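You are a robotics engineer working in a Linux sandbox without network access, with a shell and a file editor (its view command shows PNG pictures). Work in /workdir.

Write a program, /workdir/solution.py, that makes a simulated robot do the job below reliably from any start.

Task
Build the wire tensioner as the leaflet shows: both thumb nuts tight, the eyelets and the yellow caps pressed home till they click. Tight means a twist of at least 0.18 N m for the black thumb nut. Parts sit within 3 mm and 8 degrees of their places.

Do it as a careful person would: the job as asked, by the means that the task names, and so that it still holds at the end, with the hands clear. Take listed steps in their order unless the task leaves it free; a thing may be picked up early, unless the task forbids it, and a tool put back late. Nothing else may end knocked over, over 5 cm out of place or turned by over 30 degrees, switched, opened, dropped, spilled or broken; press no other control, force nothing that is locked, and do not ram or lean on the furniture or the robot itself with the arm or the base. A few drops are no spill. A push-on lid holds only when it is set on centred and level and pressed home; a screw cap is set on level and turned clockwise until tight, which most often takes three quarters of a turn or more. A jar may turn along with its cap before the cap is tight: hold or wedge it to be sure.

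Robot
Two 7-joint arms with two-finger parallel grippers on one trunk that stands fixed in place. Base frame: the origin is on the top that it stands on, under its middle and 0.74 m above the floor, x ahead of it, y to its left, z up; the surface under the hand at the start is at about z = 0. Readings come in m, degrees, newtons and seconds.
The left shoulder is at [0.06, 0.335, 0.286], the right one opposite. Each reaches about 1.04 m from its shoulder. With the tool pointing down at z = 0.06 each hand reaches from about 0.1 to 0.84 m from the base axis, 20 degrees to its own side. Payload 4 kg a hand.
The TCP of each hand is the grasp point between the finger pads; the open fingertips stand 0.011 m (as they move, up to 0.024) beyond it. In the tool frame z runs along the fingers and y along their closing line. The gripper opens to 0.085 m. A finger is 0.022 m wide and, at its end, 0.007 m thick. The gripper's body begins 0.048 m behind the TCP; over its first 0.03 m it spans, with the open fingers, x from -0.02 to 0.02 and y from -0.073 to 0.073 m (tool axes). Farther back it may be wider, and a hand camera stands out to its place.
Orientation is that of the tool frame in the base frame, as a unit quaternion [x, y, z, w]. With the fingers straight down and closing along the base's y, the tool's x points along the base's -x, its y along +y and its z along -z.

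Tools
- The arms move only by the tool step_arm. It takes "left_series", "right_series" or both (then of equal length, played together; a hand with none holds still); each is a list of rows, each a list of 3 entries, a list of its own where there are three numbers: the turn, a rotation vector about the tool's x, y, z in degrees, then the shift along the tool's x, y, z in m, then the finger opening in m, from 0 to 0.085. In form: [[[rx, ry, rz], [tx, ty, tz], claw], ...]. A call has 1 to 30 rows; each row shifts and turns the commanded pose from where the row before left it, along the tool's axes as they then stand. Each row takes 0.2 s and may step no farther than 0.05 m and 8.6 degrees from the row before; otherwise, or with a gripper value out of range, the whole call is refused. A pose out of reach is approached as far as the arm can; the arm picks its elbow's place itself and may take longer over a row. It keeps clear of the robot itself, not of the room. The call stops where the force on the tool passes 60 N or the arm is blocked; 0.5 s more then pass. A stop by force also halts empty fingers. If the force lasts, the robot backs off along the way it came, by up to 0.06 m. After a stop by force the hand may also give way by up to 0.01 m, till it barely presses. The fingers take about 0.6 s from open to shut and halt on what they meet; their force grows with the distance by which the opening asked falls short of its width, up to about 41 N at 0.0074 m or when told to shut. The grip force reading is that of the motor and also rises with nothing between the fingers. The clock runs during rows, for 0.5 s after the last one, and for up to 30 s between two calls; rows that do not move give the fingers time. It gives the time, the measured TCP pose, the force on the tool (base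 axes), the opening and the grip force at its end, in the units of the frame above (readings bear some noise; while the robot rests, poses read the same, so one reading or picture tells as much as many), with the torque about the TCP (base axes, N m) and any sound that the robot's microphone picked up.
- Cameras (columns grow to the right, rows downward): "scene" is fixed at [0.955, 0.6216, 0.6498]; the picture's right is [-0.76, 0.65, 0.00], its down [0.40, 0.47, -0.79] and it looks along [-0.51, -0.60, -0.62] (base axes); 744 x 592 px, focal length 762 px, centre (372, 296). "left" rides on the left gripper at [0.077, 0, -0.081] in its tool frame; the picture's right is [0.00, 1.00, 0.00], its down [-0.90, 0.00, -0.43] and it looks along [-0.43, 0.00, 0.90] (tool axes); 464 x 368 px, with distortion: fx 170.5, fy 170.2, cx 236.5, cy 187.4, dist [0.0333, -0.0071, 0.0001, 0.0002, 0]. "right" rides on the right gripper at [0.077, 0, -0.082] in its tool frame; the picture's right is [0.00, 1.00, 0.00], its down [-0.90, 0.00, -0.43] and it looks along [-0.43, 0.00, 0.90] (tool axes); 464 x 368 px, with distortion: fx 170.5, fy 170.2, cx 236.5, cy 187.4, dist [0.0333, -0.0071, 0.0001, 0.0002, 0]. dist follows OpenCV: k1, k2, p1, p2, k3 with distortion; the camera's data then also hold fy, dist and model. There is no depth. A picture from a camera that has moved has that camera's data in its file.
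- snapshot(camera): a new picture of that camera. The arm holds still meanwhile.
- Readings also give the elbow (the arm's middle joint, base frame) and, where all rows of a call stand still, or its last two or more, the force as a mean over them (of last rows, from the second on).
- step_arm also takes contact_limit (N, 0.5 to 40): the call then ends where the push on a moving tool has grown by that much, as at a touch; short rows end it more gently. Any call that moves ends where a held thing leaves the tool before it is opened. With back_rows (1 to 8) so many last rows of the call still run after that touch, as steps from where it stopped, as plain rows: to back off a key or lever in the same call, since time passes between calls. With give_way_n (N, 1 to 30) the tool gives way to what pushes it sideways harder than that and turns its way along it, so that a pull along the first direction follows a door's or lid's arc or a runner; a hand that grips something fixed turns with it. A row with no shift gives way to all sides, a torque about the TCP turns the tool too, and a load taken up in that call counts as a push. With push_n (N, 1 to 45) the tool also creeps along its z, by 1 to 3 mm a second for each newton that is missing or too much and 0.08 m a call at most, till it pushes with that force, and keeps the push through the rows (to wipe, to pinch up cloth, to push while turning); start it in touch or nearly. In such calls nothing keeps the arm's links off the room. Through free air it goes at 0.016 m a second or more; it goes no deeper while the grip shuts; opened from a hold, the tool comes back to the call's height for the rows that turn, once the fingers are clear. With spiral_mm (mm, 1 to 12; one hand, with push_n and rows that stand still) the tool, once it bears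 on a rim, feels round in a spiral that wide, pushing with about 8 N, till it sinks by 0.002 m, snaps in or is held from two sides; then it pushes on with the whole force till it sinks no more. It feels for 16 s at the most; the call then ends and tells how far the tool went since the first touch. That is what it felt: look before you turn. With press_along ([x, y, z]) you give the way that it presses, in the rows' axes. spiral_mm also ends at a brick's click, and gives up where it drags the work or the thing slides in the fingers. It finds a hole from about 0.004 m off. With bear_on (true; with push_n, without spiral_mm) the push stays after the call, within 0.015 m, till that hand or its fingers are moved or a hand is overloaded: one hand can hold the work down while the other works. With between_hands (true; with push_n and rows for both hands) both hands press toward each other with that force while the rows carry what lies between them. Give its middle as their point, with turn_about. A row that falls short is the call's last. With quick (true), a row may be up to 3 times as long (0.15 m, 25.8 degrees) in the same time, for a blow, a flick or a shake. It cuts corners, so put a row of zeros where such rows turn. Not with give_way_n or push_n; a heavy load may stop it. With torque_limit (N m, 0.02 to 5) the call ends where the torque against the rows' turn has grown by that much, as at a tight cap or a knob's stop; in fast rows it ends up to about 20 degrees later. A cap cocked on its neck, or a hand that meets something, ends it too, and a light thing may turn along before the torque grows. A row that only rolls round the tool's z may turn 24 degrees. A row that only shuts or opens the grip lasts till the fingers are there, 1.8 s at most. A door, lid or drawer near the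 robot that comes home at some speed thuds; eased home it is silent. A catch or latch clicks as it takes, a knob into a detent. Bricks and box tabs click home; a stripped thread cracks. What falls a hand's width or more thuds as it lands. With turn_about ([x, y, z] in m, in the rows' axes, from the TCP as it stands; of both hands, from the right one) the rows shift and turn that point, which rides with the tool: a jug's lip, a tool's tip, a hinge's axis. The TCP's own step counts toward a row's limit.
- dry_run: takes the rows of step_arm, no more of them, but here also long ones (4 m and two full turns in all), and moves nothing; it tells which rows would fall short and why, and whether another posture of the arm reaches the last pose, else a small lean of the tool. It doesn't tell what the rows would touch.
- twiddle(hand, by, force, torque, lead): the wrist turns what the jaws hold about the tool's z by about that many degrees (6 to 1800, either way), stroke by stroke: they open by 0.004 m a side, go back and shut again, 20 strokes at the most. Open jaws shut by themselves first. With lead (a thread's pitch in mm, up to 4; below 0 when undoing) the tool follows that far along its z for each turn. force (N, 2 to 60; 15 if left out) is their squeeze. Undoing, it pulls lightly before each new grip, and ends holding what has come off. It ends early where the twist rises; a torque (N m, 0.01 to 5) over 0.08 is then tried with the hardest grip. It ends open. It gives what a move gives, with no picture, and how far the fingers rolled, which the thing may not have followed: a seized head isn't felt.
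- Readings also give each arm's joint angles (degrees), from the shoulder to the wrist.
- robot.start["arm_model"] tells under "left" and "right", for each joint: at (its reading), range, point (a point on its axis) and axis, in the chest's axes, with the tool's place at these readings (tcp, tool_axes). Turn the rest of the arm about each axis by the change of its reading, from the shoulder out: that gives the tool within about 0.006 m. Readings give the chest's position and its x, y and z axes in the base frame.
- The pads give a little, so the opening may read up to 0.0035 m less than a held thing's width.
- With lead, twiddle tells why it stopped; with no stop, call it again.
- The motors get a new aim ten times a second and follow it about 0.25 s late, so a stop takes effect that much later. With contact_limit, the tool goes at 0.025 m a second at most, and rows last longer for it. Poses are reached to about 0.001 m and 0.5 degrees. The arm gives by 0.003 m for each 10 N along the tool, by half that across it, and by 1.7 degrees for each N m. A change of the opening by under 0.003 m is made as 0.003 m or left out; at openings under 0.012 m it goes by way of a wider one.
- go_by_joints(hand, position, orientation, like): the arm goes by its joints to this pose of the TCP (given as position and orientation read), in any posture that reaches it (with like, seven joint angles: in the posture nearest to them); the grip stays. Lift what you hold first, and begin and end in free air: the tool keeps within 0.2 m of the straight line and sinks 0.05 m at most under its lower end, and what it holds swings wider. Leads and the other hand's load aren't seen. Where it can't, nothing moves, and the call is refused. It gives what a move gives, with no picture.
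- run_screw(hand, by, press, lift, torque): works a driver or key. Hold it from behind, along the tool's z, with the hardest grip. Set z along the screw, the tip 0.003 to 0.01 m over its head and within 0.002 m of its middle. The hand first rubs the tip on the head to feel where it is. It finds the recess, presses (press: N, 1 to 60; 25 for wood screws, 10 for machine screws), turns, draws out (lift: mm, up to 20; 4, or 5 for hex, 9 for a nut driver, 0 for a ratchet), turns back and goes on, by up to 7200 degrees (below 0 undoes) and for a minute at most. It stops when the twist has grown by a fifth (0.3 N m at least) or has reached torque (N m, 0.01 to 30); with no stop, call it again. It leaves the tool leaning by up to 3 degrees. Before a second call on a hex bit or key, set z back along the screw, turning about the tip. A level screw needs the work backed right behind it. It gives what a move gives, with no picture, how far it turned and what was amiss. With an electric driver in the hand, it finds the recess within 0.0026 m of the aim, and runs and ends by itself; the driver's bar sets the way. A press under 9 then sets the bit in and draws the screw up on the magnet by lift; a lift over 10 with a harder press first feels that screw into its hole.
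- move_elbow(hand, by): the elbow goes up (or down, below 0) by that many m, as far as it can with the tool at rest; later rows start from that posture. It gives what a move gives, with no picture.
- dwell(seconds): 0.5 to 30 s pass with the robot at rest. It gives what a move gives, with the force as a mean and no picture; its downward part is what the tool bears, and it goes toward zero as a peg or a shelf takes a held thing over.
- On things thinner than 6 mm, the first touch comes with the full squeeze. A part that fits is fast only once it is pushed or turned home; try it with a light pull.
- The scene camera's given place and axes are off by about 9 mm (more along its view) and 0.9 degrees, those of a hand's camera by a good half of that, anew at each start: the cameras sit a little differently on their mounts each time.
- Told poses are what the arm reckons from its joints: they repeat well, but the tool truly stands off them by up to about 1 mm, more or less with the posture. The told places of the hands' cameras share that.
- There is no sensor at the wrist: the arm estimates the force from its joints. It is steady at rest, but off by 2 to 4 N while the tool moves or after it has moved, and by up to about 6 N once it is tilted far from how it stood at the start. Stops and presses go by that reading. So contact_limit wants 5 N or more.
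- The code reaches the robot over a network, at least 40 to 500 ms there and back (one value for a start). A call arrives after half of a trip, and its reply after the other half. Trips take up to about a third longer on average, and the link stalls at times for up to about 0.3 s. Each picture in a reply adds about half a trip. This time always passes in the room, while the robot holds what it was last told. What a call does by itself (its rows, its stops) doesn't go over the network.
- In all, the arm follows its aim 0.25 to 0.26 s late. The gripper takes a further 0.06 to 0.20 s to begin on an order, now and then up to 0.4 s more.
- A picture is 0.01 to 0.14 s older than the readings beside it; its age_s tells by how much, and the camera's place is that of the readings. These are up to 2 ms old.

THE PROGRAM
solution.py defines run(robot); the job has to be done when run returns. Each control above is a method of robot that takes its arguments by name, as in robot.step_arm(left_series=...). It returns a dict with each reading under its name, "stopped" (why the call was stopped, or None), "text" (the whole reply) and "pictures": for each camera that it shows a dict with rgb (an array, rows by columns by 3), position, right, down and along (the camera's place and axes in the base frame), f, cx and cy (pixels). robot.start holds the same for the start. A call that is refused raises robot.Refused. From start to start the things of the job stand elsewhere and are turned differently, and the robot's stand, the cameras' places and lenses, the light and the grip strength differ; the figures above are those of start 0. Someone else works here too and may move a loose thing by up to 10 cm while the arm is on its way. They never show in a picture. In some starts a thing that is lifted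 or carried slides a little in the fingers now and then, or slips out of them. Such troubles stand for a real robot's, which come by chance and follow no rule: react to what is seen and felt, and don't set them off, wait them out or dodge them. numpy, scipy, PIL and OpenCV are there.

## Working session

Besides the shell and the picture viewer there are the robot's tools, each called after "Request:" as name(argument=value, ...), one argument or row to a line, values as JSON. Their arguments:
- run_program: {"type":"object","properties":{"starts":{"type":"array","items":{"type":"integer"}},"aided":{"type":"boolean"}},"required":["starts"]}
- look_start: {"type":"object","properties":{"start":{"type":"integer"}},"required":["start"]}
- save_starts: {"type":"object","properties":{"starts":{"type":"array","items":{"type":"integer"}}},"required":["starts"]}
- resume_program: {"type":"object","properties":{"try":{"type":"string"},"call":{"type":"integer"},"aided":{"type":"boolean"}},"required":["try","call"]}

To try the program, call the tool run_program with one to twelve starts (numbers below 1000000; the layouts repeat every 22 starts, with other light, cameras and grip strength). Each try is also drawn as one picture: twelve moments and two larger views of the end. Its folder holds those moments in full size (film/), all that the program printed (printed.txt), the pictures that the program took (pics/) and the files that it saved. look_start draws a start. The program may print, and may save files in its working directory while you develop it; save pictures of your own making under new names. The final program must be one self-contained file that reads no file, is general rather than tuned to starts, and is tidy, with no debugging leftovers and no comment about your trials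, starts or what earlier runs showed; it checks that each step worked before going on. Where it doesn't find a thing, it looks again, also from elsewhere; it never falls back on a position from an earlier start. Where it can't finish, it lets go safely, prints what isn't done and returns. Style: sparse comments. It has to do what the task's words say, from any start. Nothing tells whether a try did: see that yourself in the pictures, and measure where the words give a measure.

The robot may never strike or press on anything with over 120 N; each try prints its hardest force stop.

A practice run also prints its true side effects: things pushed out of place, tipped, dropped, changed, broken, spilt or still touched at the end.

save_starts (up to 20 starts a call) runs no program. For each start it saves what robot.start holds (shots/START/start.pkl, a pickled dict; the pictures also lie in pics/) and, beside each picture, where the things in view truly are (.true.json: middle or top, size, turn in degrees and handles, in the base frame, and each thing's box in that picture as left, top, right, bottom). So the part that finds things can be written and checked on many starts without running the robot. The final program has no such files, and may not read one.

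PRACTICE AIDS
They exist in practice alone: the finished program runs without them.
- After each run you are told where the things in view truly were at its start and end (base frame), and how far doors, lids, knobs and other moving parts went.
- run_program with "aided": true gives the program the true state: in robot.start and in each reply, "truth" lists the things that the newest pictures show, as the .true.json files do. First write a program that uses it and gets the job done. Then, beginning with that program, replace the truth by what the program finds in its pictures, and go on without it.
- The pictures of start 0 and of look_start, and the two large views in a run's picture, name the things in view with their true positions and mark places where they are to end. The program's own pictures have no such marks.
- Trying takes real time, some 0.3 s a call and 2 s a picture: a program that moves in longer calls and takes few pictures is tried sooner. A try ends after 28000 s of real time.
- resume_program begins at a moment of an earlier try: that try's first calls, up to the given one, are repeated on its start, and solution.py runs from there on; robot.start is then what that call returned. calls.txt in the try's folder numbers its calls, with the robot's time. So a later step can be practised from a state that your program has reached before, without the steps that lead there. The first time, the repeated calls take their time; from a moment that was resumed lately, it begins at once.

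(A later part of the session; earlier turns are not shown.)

```bash
cd /workdir; f(){ sed 's/ left / /; s/; the commanded pose is now the measured one//; s/ (left hand)//; s/err \[[^]]*\] \[[^]]*\]//; s/  */ /g; s/(\[0.45, 0.055, 0.029\], -*180.0, 0), /P ok /; s/F \[[^]]*\]//' $1; }; for s in 11 33 55; do f runs/010_start$s/log.txt | grep -v '^go' | cut -c1-330; done
```

```text
torque 0.12
wheel bottom at 14.0
move l [0.4603 0.0247 0.0623]  op 0.0255 38.7 T [0.09, -0.06, 0.0] t 38.1 real 50 ['stopped in row 5: TOUCH']
nut bottom at 36.4
[P ok ([0.462, 0.025, 0.045], 74.0, 0)]
[24.7, 44.6, -20.7, 92.6, 20.2, 46.5, 126.1]
twiddle 800 0.12 l [0.4614 0.0242 0.0609]  op 0.0385 0.1 T [-0.07, -0.26, 0.09] t 97.3 real 142 ['fingers rolled: 780.0', 'strokes: 5']
[8.2, 55.2, -52.2, 91.8, 49.4, 58.5, 164.2]
[P ok ([0.462, 0.025, 0.042], 15.0, 0)]
twiddle 800 0.12 l [0.4612 0.0242 0.0591]  op 0.0385 0.0 T [0.04, -0.04, 0.06] t 167.1 real 244 ['fingers rolled: 800.0', 'strokes: 6']
[19.0, 47.3, -31.2, 92.8, 31.6, 48.6, 77.6]
[P ok ([0.462, 0.025, 0.04], -66.0, 0)]
twiddle 800 0.12 l [0.4611 0.0243 0.0577]  op 0.0385 0.0 T [-0.06, -0.17, 0.15] t 222.5 real 335 ['fingers rolled: 550.0', 'strokes: 6', 'stopped: the twist at the wrist rose to the torque asked for']
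[23.4, 45.5, -23.4, 93.0, 24.2, 46.2, 50.1]
[P ok ([0.462, 0.025, 0.039], 88.0, 0)]
twiddle 90 0.12 l [0.461 0.0244 0.0574]  op 0.0385 0.0 T [0.03, -0.36, 0.06] t 234.2 real 354 ['fingers rolled: 2.0', 'strokes: 2', 'stopped: the twist at the wrist rose to the torque asked for']
[23.0, 45.6, -24.1, 93.1, 25.2, 46.3, 52.6]
[P ok ([0.462, 0.025, 0.039], 84.0, 0)]
twiddle 90 0.3 l [0.4611 0.0245 0.0573]  op 0.0385 0.0 T [-0.16, -0.21, 0.1] t 246.2 real 373 ['fingers rolled: 2.0', 'strokes: 2', 'stopped: the twist at the wrist rose to the torque asked for']
[21.1, 46.3, -27.3, 93.3, 28.2, 46.7, 62.1]
[P ok ([0.462, 0.025, 0.039], 75.0, 0)]
twiddle 90 0.45 l [0.4616 0.0251 0.0571]  op 0.0387 0.1 T [-0.1, 0.12, -0.04] t 257.8 real 392 ['fingers rolled: 8.0', 'strokes: 2', 'stopped: the twist at the wrist rose to the torque asked for']
[19.4, 46.9, -29.8, 93.3, 30.5, 47.3, 69.9]
[P ok ([0.462, 0.025, 0.039], 77.0, 0)]
twiddle 90 0.6 l [0.462 0.0241 0.0568]  op 0.0387 0.1 T [0.01, -0.05, 0.11] t 274.9 real 419 ['fingers rolled: 90.0', 'strokes: 3']
[11.6, 52.1, -45.1, 93.1, 45.2, 53.4, 122.8]
[P ok ([0.462, 0.025, 0.039], 74.0, 0)]
twiddle 90 0.9 l [0.4612 0.0243 0.0569]  op 0.0387 0.0 T [-0.06, -0.14, 0.19] t 290.6 real 443 ['fingers rolled: 90.0', 'strokes: 2']
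[9.2, 54.2, -50.0, 93.1, 49.3, 56.0, 149.8]
[P ok ([0.462, 0.025, 0.039], 74.0, 0)]
twiddle 90 1.5 l [0.4609 0.0241 0.0571]  op 0.0387 0.1 T [0.14, -0.15, 0.04] t 311.5 real 470 ['fingers rolled: 90.0', 'strokes: 2']
[12.2, 51.1, -43.3, 93.7, 43.4, 51.9, 123.0]
[P ok ([0.462, 0.025, 0.039], 74.0, 0)]
torque 0.22
wheel bottom at 13.8
move l [0.4604 0.0241 0.0618]  op 0.0255 36.6 T [-0.3, -0.28, 0.16] t 44.0 real 58 ['stopped in row 5: TOUCH']
nut bottom at 36.4
[P ok ([0.462, 0.025, 0.045], 74.0, 0)]
[24.5, 44.7, -20.8, 92.6, 20.1, 46.4, 126.1]
twiddle 800 0.22 l [0.4617 0.0235 0.0608]  op 0.0384 0.0 T [-0.3, 0.05, 0.03] t 103.5 real 144 ['fingers rolled: 780.0', 'strokes: 5']
[8.3, 54.9, -52.0, 92.4, 49.9, 57.7, 163.5]
[P ok ([0.462, 0.025, 0.042], 14.0, 0)]
twiddle 800 0.22 l [0.4614 0.0244 0.0597]  op 0.0384 0.1 T [-0.44, -0.03, 0.07] t 173.2 real 248 ['fingers rolled: 800.0', 'strokes: 6']
[18.2, 46.9, -31.6, 93.8, 31.7, 47.1, 76.8]
[P ok ([0.462, 0.025, 0.04], -66.0, 0)]
twiddle 800 0.22 l [0.4615 0.0243 0.0575]  op 0.0384 0.0 T [-0.22, -0.04, -0.07] t 229.2 real 343 ['fingers rolled: 576.0', 'strokes: 6', 'stopped: the twist at the wrist rose to the torque asked for']
[20.2, 46.4, -28.2, 93.6, 28.6, 46.3, 63.0]
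[P ok ([0.462, 0.025, 0.039], 74.0, 0)]
twiddle 90 0.22 l [0.4619 0.0248 0.0575]  op 0.0384 0.1 T [-0.08, -0.04, 0.07] t 241.0 real 363 ['fingers rolled: 1.0', 'strokes: 2', 'stopped: the twist at the wrist rose to the torque asked for']
[19.8, 46.5, -28.6, 93.4, 28.7, 46.6, 64.0]
[P ok ([0.462, 0.025, 0.039], 74.0, 0)]
twiddle 90 0.3 l [0.4621 0.0251 0.0572]  op 0.0384 0.2 T [0.09, -0.05, -0.11] t 252.6 real 381 ['fingers rolled: 0.0', 'strokes: 2', 'stopped: the twist at the wrist rose to the torque asked for']
[19.5, 46.8, -28.9, 93.0, 28.6, 47.2, 64.8]
[P ok ([0.462, 0.025, 0.039], 74.0, 0)]
twiddle 90 0.45 l [0.4628 0.0246 0.0571]  op 0.0384 0.0 T [-0.2, -0.1, 0.09] t 266.1 real 403 ['fingers rolled: 28.0', 'strokes: 2', 'stopped: the twist at the wrist rose to the torque asked for']
[15.5, 49.3, -36.5, 92.2, 35.6, 50.4, 89.4]
[P ok ([0.462, 0.025, 0.039], 74.0, 0)]
twiddle 90 0.6 l [0.4614 0.0242 0.0571]  op 0.0384 0.0 T [-0.22, -0.12, 0.17] t 282.1 real 428 ['fingers rolled: 90.0', 'strokes: 2']
[12.2, 51.7, -43.3, 92.2, 41.9, 53.2, 113.5]
[P ok ([0.462, 0.025, 0.039], 74.0, 0)]
twiddle 90 0.9 l [0.4616 0.0241 0.057 ]  op 0.0384 0.1 T [-0.18, -0.17, 0.04] t 298.2 real 452 ['fingers rolled: 90.0', 'strokes: 2']
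[9.3, 54.3, -49.5, 92.1, 47.5, 56.4, 139.0]
[P ok ([0.462, 0.025, 0.039], 74.0, 0)]
twiddle 90 1.5 l [0.4619 0.0237 0.0573]  op 0.0384 0.1 T [-0.1, -0.05, 0.08] t 312.2 real 473 ['fingers rolled: 90.0', 'strokes: 2']
[7.0, 57.2, -55.2, 91.7, 52.4, 60.2, 164.9]
[P ok ([0.462, 0.025, 0.039], 74.0, 0)]
torque 0.4
move l [0.4609 0.0242 0.0498]  op 0.0556 43.7 T [0.06, -0.07, 0.06] t 15.1 real 19 ['stopped in row 4: TOUCH']
wheel bottom at 28.3
move l [0.4608 0.0246 0.0642]  op 0.0256 43.7 T [0.13, 0.0, -0.13] t 39.3 real 52 ['stopped in row 3: TOUCH']
nut bottom at 38.8
still l [0.4597 0.0253 0.0619]  op 0.0256 43.5 T [0.09, -0.21, 0.0] t 46.9 real 68 ['the tool went since the first touch: [-0.0012, 0.0011, 0.0002]', 'stopped in row 5: it sank and bears again, or is held from two sides']
nut bottom at 36.5
[([0.449, 0.055, 0.029], 180.0, 0), ([0.461, 0.025, 0.045], 75.0, 1)]
[23.7, 44.1, -21.7, 94.5, 21.6, 44.2, 124.1]
twiddle 800 0.4 l [0.461 0.0255 0.06 ]  op 0.0383 0.0 T [0.03, -0.05, -0.11] t 107.7 real 158 ['fingers rolled: 780.0', 'strokes: 5']
[7.0, 55.2, -53.1, 93.4, 50.7, 57.0, 162.3]
[([0.449, 0.055, 0.029], 180.0, 0), ([0.461, 0.025, 0.042], 15.0, 0)]
twiddle 800 0.4 l [0.4617 0.0248 0.0585]  op 0.0383 0.1 T [0.11, -0.09, 0.07] t 177.3 real 258 ['fingers rolled: 800.0', 'strokes: 6']
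[16.8, 46.8, -32.3, 94.9, 31.7, 45.4, 76.6]
[([0.449, 0.055, 0.029], 180.0, 0), ([0.461, 0.025, 0.04], -65.0, 0)]
twiddle 800 0.4 l [0.4612 0.0262 0.0572]  op 0.038 0.1 T [0.06, -0.24, -0.03] t 232.5 real 348 ['fingers rolled: 576.0', 'strokes: 6', 'stopped: the twist at the wrist rose to the torque asked for']
[15.6, 47.4, -34.2, 95.0, 33.6, 46.0, 80.3]
[([0.449, 0.055, 0.029], 180.0, 0), ([0.461, 0.025, 0.039], 60.0, 0)]
twiddle 90 0.4 l [0.4614 0.0258 0.0569]  op 0.0392 0.0 T [0.14, -0.21, -0.11] t 245.8 real 369 ['fingers rolled: 19.0', 'strokes: 2', 'stopped: the twist at the wrist rose to the torque asked for']
[13.2, 49.4, -39.4, 94.3, 38.9, 48.9, 98.1]
[([0.449, 0.055, 0.029], 180.0, 0), ([0.461, 0.025, 0.039], 60.0, 0)]
twiddle 90 0.45 l [0.4614 0.0252 0.0569]  op 0.0383 0.2 T [0.17, -0.06, -0.12] t 259.6 real 391 ['fingers rolled: 29.0', 'strokes: 2', 'stopped: the twist at the wrist rose to the torque asked for']
[10.2, 52.6, -46.8, 93.6, 46.2, 53.5, 126.0]
[([0.449, 0.055, 0.029], 180.0, 0), ([0.461, 0.025, 0.039], 60.0, 0)]
twiddle 90 0.6 l [0.4616 0.0251 0.0561]  op 0.0383 0.0 T [-0.08, -0.14, 0.13] t 274.6 real 413 ['fingers rolled: 90.0', 'strokes: 2']
[7.4, 55.4, -52.7, 93.6, 51.5, 56.6, 151.3]
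[([0.449, 0.055, 0.029], 180.0, 0), ([0.461, 0.025, 0.039], 60.0, 0)]
twiddle 90 0.9 l [0.4612 0.0253 0.0565]  op 0.0383 0.0 T [0.11, 0.01, 0.08] t 297.6 real 444 ['fingers rolled: 90.0', 'strokes: 2']
[11.0, 52.0, -45.3, 93.8, 45.3, 52.7, 124.0]
[([0.449, 0.055, 0.029], 180.0, 0), ([0.461, 0.025, 0.039], 60.0, 0)]
twiddle 90 1.5 l [0.4608 0.0255 0.0567]  op 0.0383 0.0 T [-0.04, -0.31, -0.04] t 312.0 real 465 ['fingers rolled: 90.0', 'strokes: 2']
[8.0, 54.9, -51.7, 93.6, 50.6, 56.3, 150.0]
[([0.449, 0.055, 0.029], 180.0, 0), ([0.461, 0.025, 0.039], 60.0, 0)]
```

```bash
cd /workdir && ls && cat xl.py && cat vis0.py
```

```text
am.py
ba.py
cal11.pkl
e1.py
e2.py
e3.py
e4.py
e4h.py
e5.py
e6.py
e7.py
ld.py
mont.py
ns.py
pics
rect.py
runs
shots
solution.py
start0
tr.py
v
vis0.py
xl.py
import numpy as np, time, pickle
from scipy.spatial.transform import Rotation as Rot
T0=time.time()
DOWN=np.diag([-1.,1,-1])
def rz(a): return Rot.from_euler('z',a,degrees=True).as_matrix()
def ry(a): return Rot.from_euler('y',a,degrees=True).as_matrix()
def rx(a): return Rot.from_euler('x',a,degrees=True).as_matrix()
def skew(a): return np.array([[0,-a[2],a[1]],[a[2],0,-a[0]],[-a[1],a[0],0]])
class Kin:
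    def __init__(s,m,chest):
        s.at=np.radians(m['at']); s.lo,s.hi=np.radians(np.array(m['range']).T)
        s.pt=np.array(m['point'])+chest; s.ax=np.array(m['axis']); s.ax/=np.linalg.norm(s.ax,axis=1)[:,None]
        s.tcp=np.array(m['tcp'])+chest; s.R=Rot.from_matrix(np.array(m['tool_axes']).T).as_matrix()
        s.K=np.array([skew(a) for a in s.ax]); s.K2=s.K@s.K
    def fk(s,q):
        q=np.atleast_2d(q); n=len(q); R=np.tile(np.eye(3),(n,1,1)); t=np.zeros((n,3)); P=np.empty((n,7,3)); A=np.empty((n,7,3))
        for i in range(7):
            d=(q[:,i]-s.at[i])[:,None,None]
            P[:,i]=R@s.pt[i]+t; A[:,i]=R@s.ax[i]
            R=R@(np.eye(3)+np.sin(d)*s.K[i]+(1-np.cos(d))*s.K2[i]); t=P[:,i]-R@s.pt[i]
        return R@s.tcp+t,R@s.R,P,A
    def ik(s,p,R,q,it=40):
        q=np.atleast_2d(q).copy()
        for _ in range(it):
            c,C,P,A=s.fk(q)
            e=np.concatenate([p-c,.3*Rot.from_matrix(R@C.transpose(0,2,1)).as_rotvec()],1)
            J=np.concatenate([np.cross(A,c[:,None]-P),.3*A],2)
            dq=(J@np.linalg.solve(J.transpose(0,2,1)@J+1e-4*np.eye(6),e[...,None]))[...,0]
            dq/=np.maximum(1,np.abs(dq).max(1,keepdims=True)/.3)
            q=np.clip(q+dq,s.lo+.03,s.hi-.03)
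        return q,np.linalg.norm(e,axis=1)
class X:
    def __init__(s,robot):
        s.r=robot; s.last=robot.start; s.claw={'left':.085,'right':.085}; s.shots=[]
        s.cmd={h:s.pose(h) for h in s.claw}
        s.kin={h:Kin(AM[h],np.array([0,0,.2858])) for h in s.claw}; s.claw={h:min(.085,robot.start[h+'_opening']) for h in s.claw}
    def pose(s,h):
        return np.array(s.last[h+'_position']),Rot.from_quat(s.last[h+'_orientation']).as_matrix()
    def q(s,h): return np.radians(s.last[h+'_joint angles'])
    def rows(s,h,p,R,claw,step=.045,ang=8):
        p0,R0=s.cmd[h]
        rv=Rot.from_matrix(R0.T@R).as_rotvec()
        n=max(1,int(np.ceil(max(np.linalg.norm(p-p0)/step,np.degrees(np.linalg.norm(rv))/ang))))
        out=[];Rc=R0
        for i in range(n):
            out.append([np.degrees(rv/n).tolist(),(Rc.T@(p-p0)/n).tolist(),claw])
            Rc=Rc@Rot.from_rotvec(rv/n).as_matrix()
        return out
    def rep(s,w,h,p,R):
        q,Q=s.pose(h); l=s.last
        extra=[x.replace('the force on the tool changed by as much as was asked; the commanded pose now lies on the row\'s line, as far along as the tool got','TOUCH') for x in l['text'].split('\n') if not x.startswith(('left_','right_','time','chest','left joints','right joints'))]
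        if extra or w!='move' or getattr(s,'loud',0): print(w,h[0],q.round(4),'err',((q-p)*1e3).round(1),np.degrees(Rot.from_matrix(Q@R.T).as_rotvec()).round(1),'F',l[h+'_ft_force'],'op',l[h+'_opening'],l[h+'_grasp_force'],'T',l[h+'_wrist_torque'],'t',l['time'],'real',round(time.time()-T0),extra or '')
    def move(s,h,p=None,R=None,claw=None,step=.045,ang=8,**k):
        p=s.cmd[h][0] if p is None else np.array(p,float)
        if R is None: R=s.cmd[h][1]
        if claw is not None: s.claw[h]=claw
        rows=s.rows(h,p,R,s.claw[h],step,ang)
        s.cmd[h]=(p,R)
        while rows:
            s.last=s.r.step_arm(**{h+'_series':rows[:30]},**k); rows=rows[30:]
            if s.last['stopped']: s.cmd[h]=s.pose(h); break
        s.rep('move',h,p,R)
        return s.last
    def go(s,h,p,R,like=None):
        p=np.array(p,float); k={} if like is None else {'like':np.degrees(like).tolist()}
        try: s.last=s.r.go_by_joints(hand=h,position=p.tolist(),orientation=Rot.from_matrix(R).as_quat().tolist(),**k)
        except s.r.Refused as e: print('REFUSED',e); return
        s.cmd[h]=(p,R); s.rep('go',h,p,R)

    def snap(s,c,tag=''):
        r=s.r.snapshot(camera=c); s.shots.append((tag,c,dict(r['pictures'][c]),{k:v for k,v in s.last.items() if k not in('pictures','truth')})); return r
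    def save(s): pickle.dump(s.shots,open('shots.pkl','wb'))
def best(x,h,p,R):
    k=x.kin[h]; q0=x.q(h); rng=np.random.default_rng(0)
    q,e=k.ik(np.array(p),R,np.vstack([q0,q0+rng.normal(0,.6,(80,7))]),60)
    P=k.fk(q)[2]
    c=np.abs(q-q0).sum(1)*.02-P[:,3,2]+1000*(e>1e-4)+.2*(q[:,5]<0)
    return q[c.argmin()]
def go(x,h,p,R): x.go(h,p,R,best(x,h,p,R))
def ext(w): return .024-.057+np.sqrt(.057**2-(w/2-.006)**2)
def thing(x,name,i=0): return [t for t in x.T if name in t['name']][i]
import numpy as np, cv2
from scipy.spatial.transform import Rotation as Rot
from scipy.optimize import least_squares
from scipy.ndimage import map_coordinates
def rz(a): return Rot.from_euler('z',a,degrees=True).as_matrix()
class View:
    def __init__(s,pic,cal=None):
        s.rgb=np.asarray(pic['rgb']); s.im=s.rgb.astype(np.float32)
        s.R0=Rot.from_matrix(np.array([pic['right'],pic['down'],pic['along']]).T).as_matrix(); s.t0=np.array(pic['position'])
        s.f0=np.array([pic['f'],pic.get('fy',pic['f'])]); s.c0=np.array([pic['cx'],pic['cy']]); s.k0=np.array(pic.get('dist',np.zeros(5)))
        s.set(np.zeros(6) if cal is None else cal)
    def set(s,c):
        s.R=s.R0@Rot.from_rotvec(c[3:6]).as_matrix(); s.t=s.t0+s.R0@c[:3]
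        s.f=s.f0*(1+(c[6] if len(c)>6 else 0)); s.c=s.c0+(c[7:9]*100 if len(c)>7 else 0); s.k=s.k0+(np.r_[c[9:11],0,0,0] if len(c)>9 else 0)
    def px(s,P):
        q=(np.asarray(P)-s.t)@s.R; z=np.maximum(q[...,2],1e-6); x=q[...,0]/z; y=q[...,1]/z; r2=x*x+y*y; k=s.k
        bad=r2>4.5; r2=np.minimum(r2,4.5); g=1+k[0]*r2+k[1]*r2*r2
        return np.where(bad[...,None],-1e4,np.stack([x*g+2*k[2]*x*y+k[3]*(r2+2*x*x),y*g+k[2]*(r2+2*y*y)+2*k[3]*x*y],-1)*s.f+s.c)
    def ray(s,uv):
        K=np.array([[s.f[0],0,s.c[0]],[0,s.f[1],s.c[1]],[0,0,1]])
        n=cv2.undistortPoints(np.asarray(uv,float).reshape(-1,1,2),K,s.k)[:,0]
        return np.c_[n,np.ones(len(n))]@s.R.T
    def hit(s,uv,z):
        d=s.ray(uv); return s.t+d*((z-s.t[2])/d[:,2:])
def rect(cx,cy,w,h,z,step=.004):
    P=[];T=[]
    for ax,(a,b) in enumerate([(w,h),(h,w)]):
        for sg in(-1,1):
            for t in step:
                p=[0,0]; p[ax]=sg*a/2; p[1-ax]=t*b; o=[0,0,0]; o[ax]=sg
                P.append([cx+p[0],cy+p[1],z]); T.append(o)
    return np.array(P),np.array(T,float)
def circ(cx,cy,r,z,n=24):
    a=np.arange(n)*2*np.pi/n; O=np.c_[np.cos(a),np.sin(a),0*a]
    return O*r+[cx,cy,z],O
def search(v,P,O,w,reach,Tn=None):
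    uv=v.px(P); T=np.cross([0,0,1.],O) if Tn is None else Tn
    t=v.px(P+T*1e-4)-uv; n=np.c_[t[:,1],-t[:,0]]; n/=np.linalg.norm(n,axis=1)[:,None]+1e-12
    n*=np.sign(((v.px(P+O*1e-4)-uv)*n).sum(1))[:,None]
    s=np.arange(-reach-1,reach+1.01,.25)
    g=(uv[:,None]+s[:,None]*n[:,None]).astype(np.float32)
    pr=cv2.remap(v.im,g[...,0],g[...,1],cv2.INTER_CUBIC)
    d=((pr[:,:-8]-pr[:,8:])*np.reshape(w,(-1,1,3))).sum(2); s=s[4:-4]
    i=d.argmax(1); j=np.clip(i,2,len(s)-3); a,b,c=[d[np.arange(len(d)),j+k] for k in(-2,0,2)]
    off=s[j]+.25*(a-c)/np.minimum(a-2*b+c,-1e-6)
    H,W=v.im.shape[:2]
    ok=(i==j)&(uv>reach+1).all(1)&(uv<[W-reach-2,H-reach-2]).all(1)
    return uv+off[:,None]*n,n,np.where(ok,b,0)
```

```bash
cd /workdir && cat ba.py && cat tr.py && cat ns.py && cat e4h.py && cat e7.py && cat ld.py rect.py
```

```text
import sys,pickle
from vis0 import *; from ld import *
S=shots('005_start11','plate'); V=[View(s[2]) for s in S]
G=dict(L=.3,W=.15,H=.010,inx=-.1325,iny=-.035,outx=.132,outy=.049,sw=.006,sh=.012,ax=-.076,ay=-.035,ar=.009,bx=-.0125,by=.03,br=.009,cx=.0295,cy=-.043,cr=.007,wz=.011,
 l1x=-.095,l1y=.058,l1w=.086,l1h=.015,l2x=-.131,l2y=-.06,l2w=.014,l2h=.011,l3x=.107,l3y=.065,l3w=.022,l3h=.011)
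names=list(G); g0=np.array(list(G.values()))
def model(g):
    g=dict(zip(names,g)); out=[]; s5=np.linspace(-.3,.3,4)
    out.append(rect(0,0,g['L'],g['W'],g['H'],np.linspace(-.48,.48,30))+([0,-1,1],'edge'))
    for k in('in','out'): out.append(rect(g[k+'x'],g[k+'y'],g['sw'],g['sh'],g['H'],s5)+([0,-.4,-1],'slot'))
    for k in'abc': out.append(circ(g[k+'x'],g[k+'y'],g[k+'r'],g['wz'])+([1,.3,0],'wash'))
    for k in('l1','l2','l3'): out.append(rect(g[k+'x'],g[k+'y'],g[k+'w'],g[k+'h'],g['H'],s5)+([.6,.4,0],'lab'))
    return np.vstack([o[0] for o in out]),np.vstack([o[1] for o in out]),np.vstack([np.tile(o[2],(len(o[0]),1)) for o in out]),np.concatenate([[o[3]]*len(o[0]) for o in out])
NC=int(sys.argv[1])
x=np.r_[np.zeros(NC),.45,.055,np.pi,0,np.zeros(4),g0]
def world(x):
    P,O,w,k=model(x[NC+8:]); R=rz(np.degrees(x[NC+2])); return P@R.T+[x[NC],x[NC+1],0],O@R.T,w,k
kinds=['edge','slot','wash','lab']
for it,reach in enumerate([9,6,4,3,2,2,2]):
    P,O,w,k=world(x); obs=[]; ki=np.array([kinds.index(a) for a in k])
    for v in V:
        v.set(x[:NC]); e,n,st=search(v,P,O,w,reach)
        ok=(st>25)&~((k=='edge')&(((v.t-P)*O).sum(1)>-.003))
        if it<2: ok&=k=='edge'
        obs.append((ok,e[ok],n[ok]))
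    def res(x,split=False):
        P=world(x)[0]; r=[]
        for v,(ok,e,n) in zip(V,obs):
            v.set(x[:NC]); r.append(((v.px(P[ok])-e)*n).sum(1)+x[NC+4:NC+8][ki[ok]])
        if split: return r
        return np.concatenate(r+[(x[NC+8:]-g0)*np.r_[1e4,1e4,[100]*(len(g0)-2)],x[NC+3:NC+8]*.3,x[6:NC]*(1e4 if it<3 else 1)])
    x=least_squares(res,x,loss='cauchy',f_scale=max(.25,reach/6-.2),x_scale=.001,max_nfev=15).x
r=res(x,True)
print('cal',(x[:3]*1e3).round(2),np.degrees(x[3:6]).round(2),x[6:NC].round(4),'plate',x[NC:NC+2].round(4),np.degrees(x[NC+2]).round(2),'bias',x[NC+4:NC+8].round(2))
print([(len(a),round(float(np.median(np.abs(a))),2)) for a in r])
print({n:round(float(a*1e3),1) for n,a in zip(names,x[NC+8:])})
pickle.dump((x[:NC],x[NC:NC+3]),open('cal11.pkl','wb'))
import json,glob,pickle,numpy as np
def truth(s):
    out=[]
    for c in ['scene','left','right']:
        for t in json.load(open(f'shots/{s}/pics/000_{c}.true.json'))['things']:
            if not any(o['name']==t['name'] and np.allclose(o['centre'],t['centre'],atol=2e-3) for o in out): out.append(t)
    return out
if __name__=='__main__':
    for s in range(22):
        T=truth(s); st=pickle.load(open(f'shots/{s}/start.pkl','rb'))
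        print(s,len(T),'L',st['left_position'],st['left_orientation'],'R',st['right_position'],st['right_orientation'])
        print('   ','; '.join(f"{t['name'].split()[-1]} {t['centre'][0]:.2f},{t['centre'][1]:.2f}"+(f" y{t['yaw']:.0f}" if t['name'].split()[-1] in('plate','eyelet','arm') else '')+(f" t{t['tilt']}" if t['tilt'] not in (0,90) else '') for t in T))
import re,sys,pickle
from xl import *; from am import AM
K={h:Kin(AM[h],np.array([0,0,.2858])) for h in AM}
def sim(k,q,p1,R1,W=np.ones(7)):
    p0,R0=[a[0] for a in k.fk(q)[:2]]; rv=Rot.from_matrix(R0.T@R1).as_rotvec(); n=int(max(np.linalg.norm(p1-p0)/.004,np.linalg.norm(rv)/.02))+2
    for i in range(1,n+1):
        p=p0+(p1-p0)*i/n; R=R0@Rot.from_rotvec(rv*i/n).as_matrix()
        c,C,P,A=k.fk(q); e=np.r_[p-c[0],Rot.from_matrix(R@C[0].T).as_rotvec()]
        J=np.c_[np.cross(A[0],c-P[0]),A[0]].T
        q=q+W*(J.T@np.linalg.solve((J*W)@J.T+1e-6*np.eye(6),e))
    return q
for run in['004_start11','006_start11']:
    prev={h:np.radians(AM[h]['at']) for h in AM}
    for l in open(f'runs/{run}/printed.txt'):
        m=re.match(r'(move|go) (left|right).* J (\[[^]]*\])',l)
        if not m: continue
        h=m[2]; q=np.radians(eval(m[3]))
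        if m[1]=='move' and np.abs(q-prev[h]).max()>.06:
            p,R=[a[0] for a in K[h].fk(q)[:2]]; s=sim(K[h],prev[h],p,R)
            print(h[0],np.degrees(prev[h]).round(0),'d',np.degrees(q-prev[h]).round(0),'miss',np.degrees(q-s).round(0),((K[h].fk(q)[2][0,3]-K[h].fk(s)[2][0,3])*1e3).round(0))
        prev[h]=q
PL=np.array([.4493,.0539,0.0005]); PR=rz(179.93); OFF=np.array([-.0007,-.0011,0]); Z=np.array([0,0,1.])
def pl(x,y,z): return PL+PR@np.array([x,y,z])*1e-3
def still(x,h,n,**k):
    x.last=x.r.step_arm(**{h+'_series':[[[0,0,0],[0,0,0],x.claw[h]]]*n},**k); p,R=x.cmd[h]; x.rep('still',h,p,R); x.cmd[h]=x.pose(h); return x.last
def tr(x,name):
    r=x.r.snapshot(camera='scene'); print([(t['centre'],t['yaw'],t['tilt']) for t in r['truth'] if name in t['name']])
def pick(x,h,name,i,w,R=DOWN):
    t=thing(x,name,i); c=np.array(t['centre'])+OFF; c[2]=0
    p=c+Z*(.0015+.011*abs(R[2,0]))-R[:,2]*ext(w)
    x.move(h,claw=w+.012); go(x,h,p+Z*.09,R); x.move(h,p+Z*.01); x.move(h,p,step=.005); x.move(h,claw=0); off=x.pose(h)[0]-c; x.move(h,p+Z*.09); return off
class D(dict):
    def __missing__(s,k): return .4
TQ=D({1.066:.12,0.993:.22})
def put(x,h,name,px,py,top,z,off,R=DOWN):
    x.move(h,pl(px,py,top+25)+off,R); x.move(h,pl(px,py,top+3)+off)
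    x.move(h,pl(px,py,z-2)+off,step=.003,contact_limit=6); print(name,'bottom at',round((x.pose(h)[0][2]-off[2])*1e3,1))
    if x.pose(h)[0][2]>(top-1)*1e-3+off[2]:
        still(x,h,5,push_n=8,spiral_mm=3); print(name,'bottom at',round((x.pose(h)[0][2]-off[2])*1e3,1))
def pick(x,h,name,i,w,R=DOWN,cl=0):
    t=thing(x,name,i); c=np.array(t['centre'])+OFF; c[2]=0
    p=c+Z*(.0015+.011*abs(R[2,0]))-R[:,2]*ext(w)
    x.move(h,p+Z*.08,R,claw=w+.012); x.move(h,p); x.move(h,claw=cl); off=x.pose(h)[0]-c; x.move(h,p+Z*.08); return off
def roll(x,h,deg,claw,step=24,dz=0,pre=[],**k):
    n=int(np.ceil(abs(deg)/step)); rows=[[[0,0,0],[0,0,0],c] for c in pre]+[[[0,0,deg/n],[0,0,dz/n],claw]]*n
    R0=x.pose(h)[1]; j=x.last[h+'_joint angles'][6]
    x.last=x.r.step_arm(**{h+'_series':rows},**k); x.cmd[h]=x.pose(h); x.claw[h]=claw
    x.rep(f"roll {deg} j7 {j}->{x.last[h+'_joint angles'][6]}",h,*x.cmd[h])
def tr(x,*name): print([(t['centre'],t['yaw'],t['tilt']) for t in x.r.snapshot(camera='scene')['truth'] if any(n in t['name'] for n in name) and abs(t['centre'][0]-.46)<.03 and abs(t['centre'][1]-.04)<.03])

def run(robot):
    import sys; sys.stdout=open('log.txt','w',buffering=1)
    x=X(robot); h='left'; x.T=robot.start['truth']
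    f=robot.start['pictures']['scene']['position']; tq=TQ[round(float(f[0]),3)]; print('torque',tq)
    x.go('right',[.35,-.25,.3],DOWN,np.radians([0,10,0,100,0,70,170]))
    x.go('left',[.4,.25,.3],DOWN,np.radians([0,20,-10,100,0,70,120]))
    off=pick(x,h,'wheel',0,.056); off[1]=0
    put(x,h,'wheel',-12,30,30,14,off); x.move(h,claw=.07); x.move(h,x.pose(h)[0]+Z*.08)
    R=DOWN@ry(-14)
    off=pick(x,h,'nut',0,.026,R); p=np.array([.66,.13,0]); x.move(h,p+off+Z*.08,R); x.move(h,p+off); x.move(h,claw=.04); x.move(h,p+off+Z*.08)
    x.T=robot.snapshot(camera='scene')['truth']
    off=pick(x,h,'nut',0,.026); off[1]=0
    put(x,h,'nut',-12,30,38.5,30,off); tr(x,'nut','plate'); print(x.last[h+'_joint angles'])
    def tw(by,t):
        x.last=x.r.twiddle(hand=h,by=by,lead=1,torque=t); x.rep(f'twiddle {by} {t}',h,*x.cmd[h]); print(x.last[h+'_joint angles']); tr(x,'nut','plate'); return x.last['stopped']
    for i in range(6):
        if tw(800,tq): break
    for t in(tq,.3,.45,.6,.9,1.5):
        if t>=tq: tw(90,t)
import pickle,cv2,numpy as np
from mont import mont
def shots(run,tag=None): return [s for s in pickle.load(open(f'runs/{run}/shots.pkl','rb')) if tag is None or s[0]==tag]
def bgr(s): return np.ascontiguousarray(s[2]['rgb'][...,::-1])
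from vis0 import *; from ld import *
def plane(v,o,ex,ey,xr,yr,sc=8,tick=5):
    xs=np.arange(xr[0],xr[1],1/sc); ys=np.arange(yr[1],yr[0],-1/sc)
    P=np.array(o)+(xs[None,:,None]*np.array(ex)+ys[:,None,None]*np.array(ey))*1e-3
    g=v.px(P).astype(np.float32); im=cv2.remap(v.rgb[...,::-1].copy(),g[...,0],g[...,1],cv2.INTER_CUBIC)
    for y in range(int(np.ceil(yr[0]/tick))*tick,int(yr[1])+1,tick):
        j=int((yr[1]-y)*sc); cv2.line(im,(0,j),(14,j),(0,255,255),1); cv2.putText(im,str(y),(15,j+4),0,.4,(0,255,255),1); cv2.line(im,(im.shape[1]-14,j),(im.shape[1],j),(0,255,255),1)
    for x in range(int(np.ceil(xr[0]/tick))*tick,int(xr[1])+1,tick):
        j=int((x-xr[0])*sc); cv2.line(im,(j,0),(j,10),(0,255,255),1); cv2.putText(im,str(x),(j-6,22),0,.4,(0,255,255),1)
    return im
```

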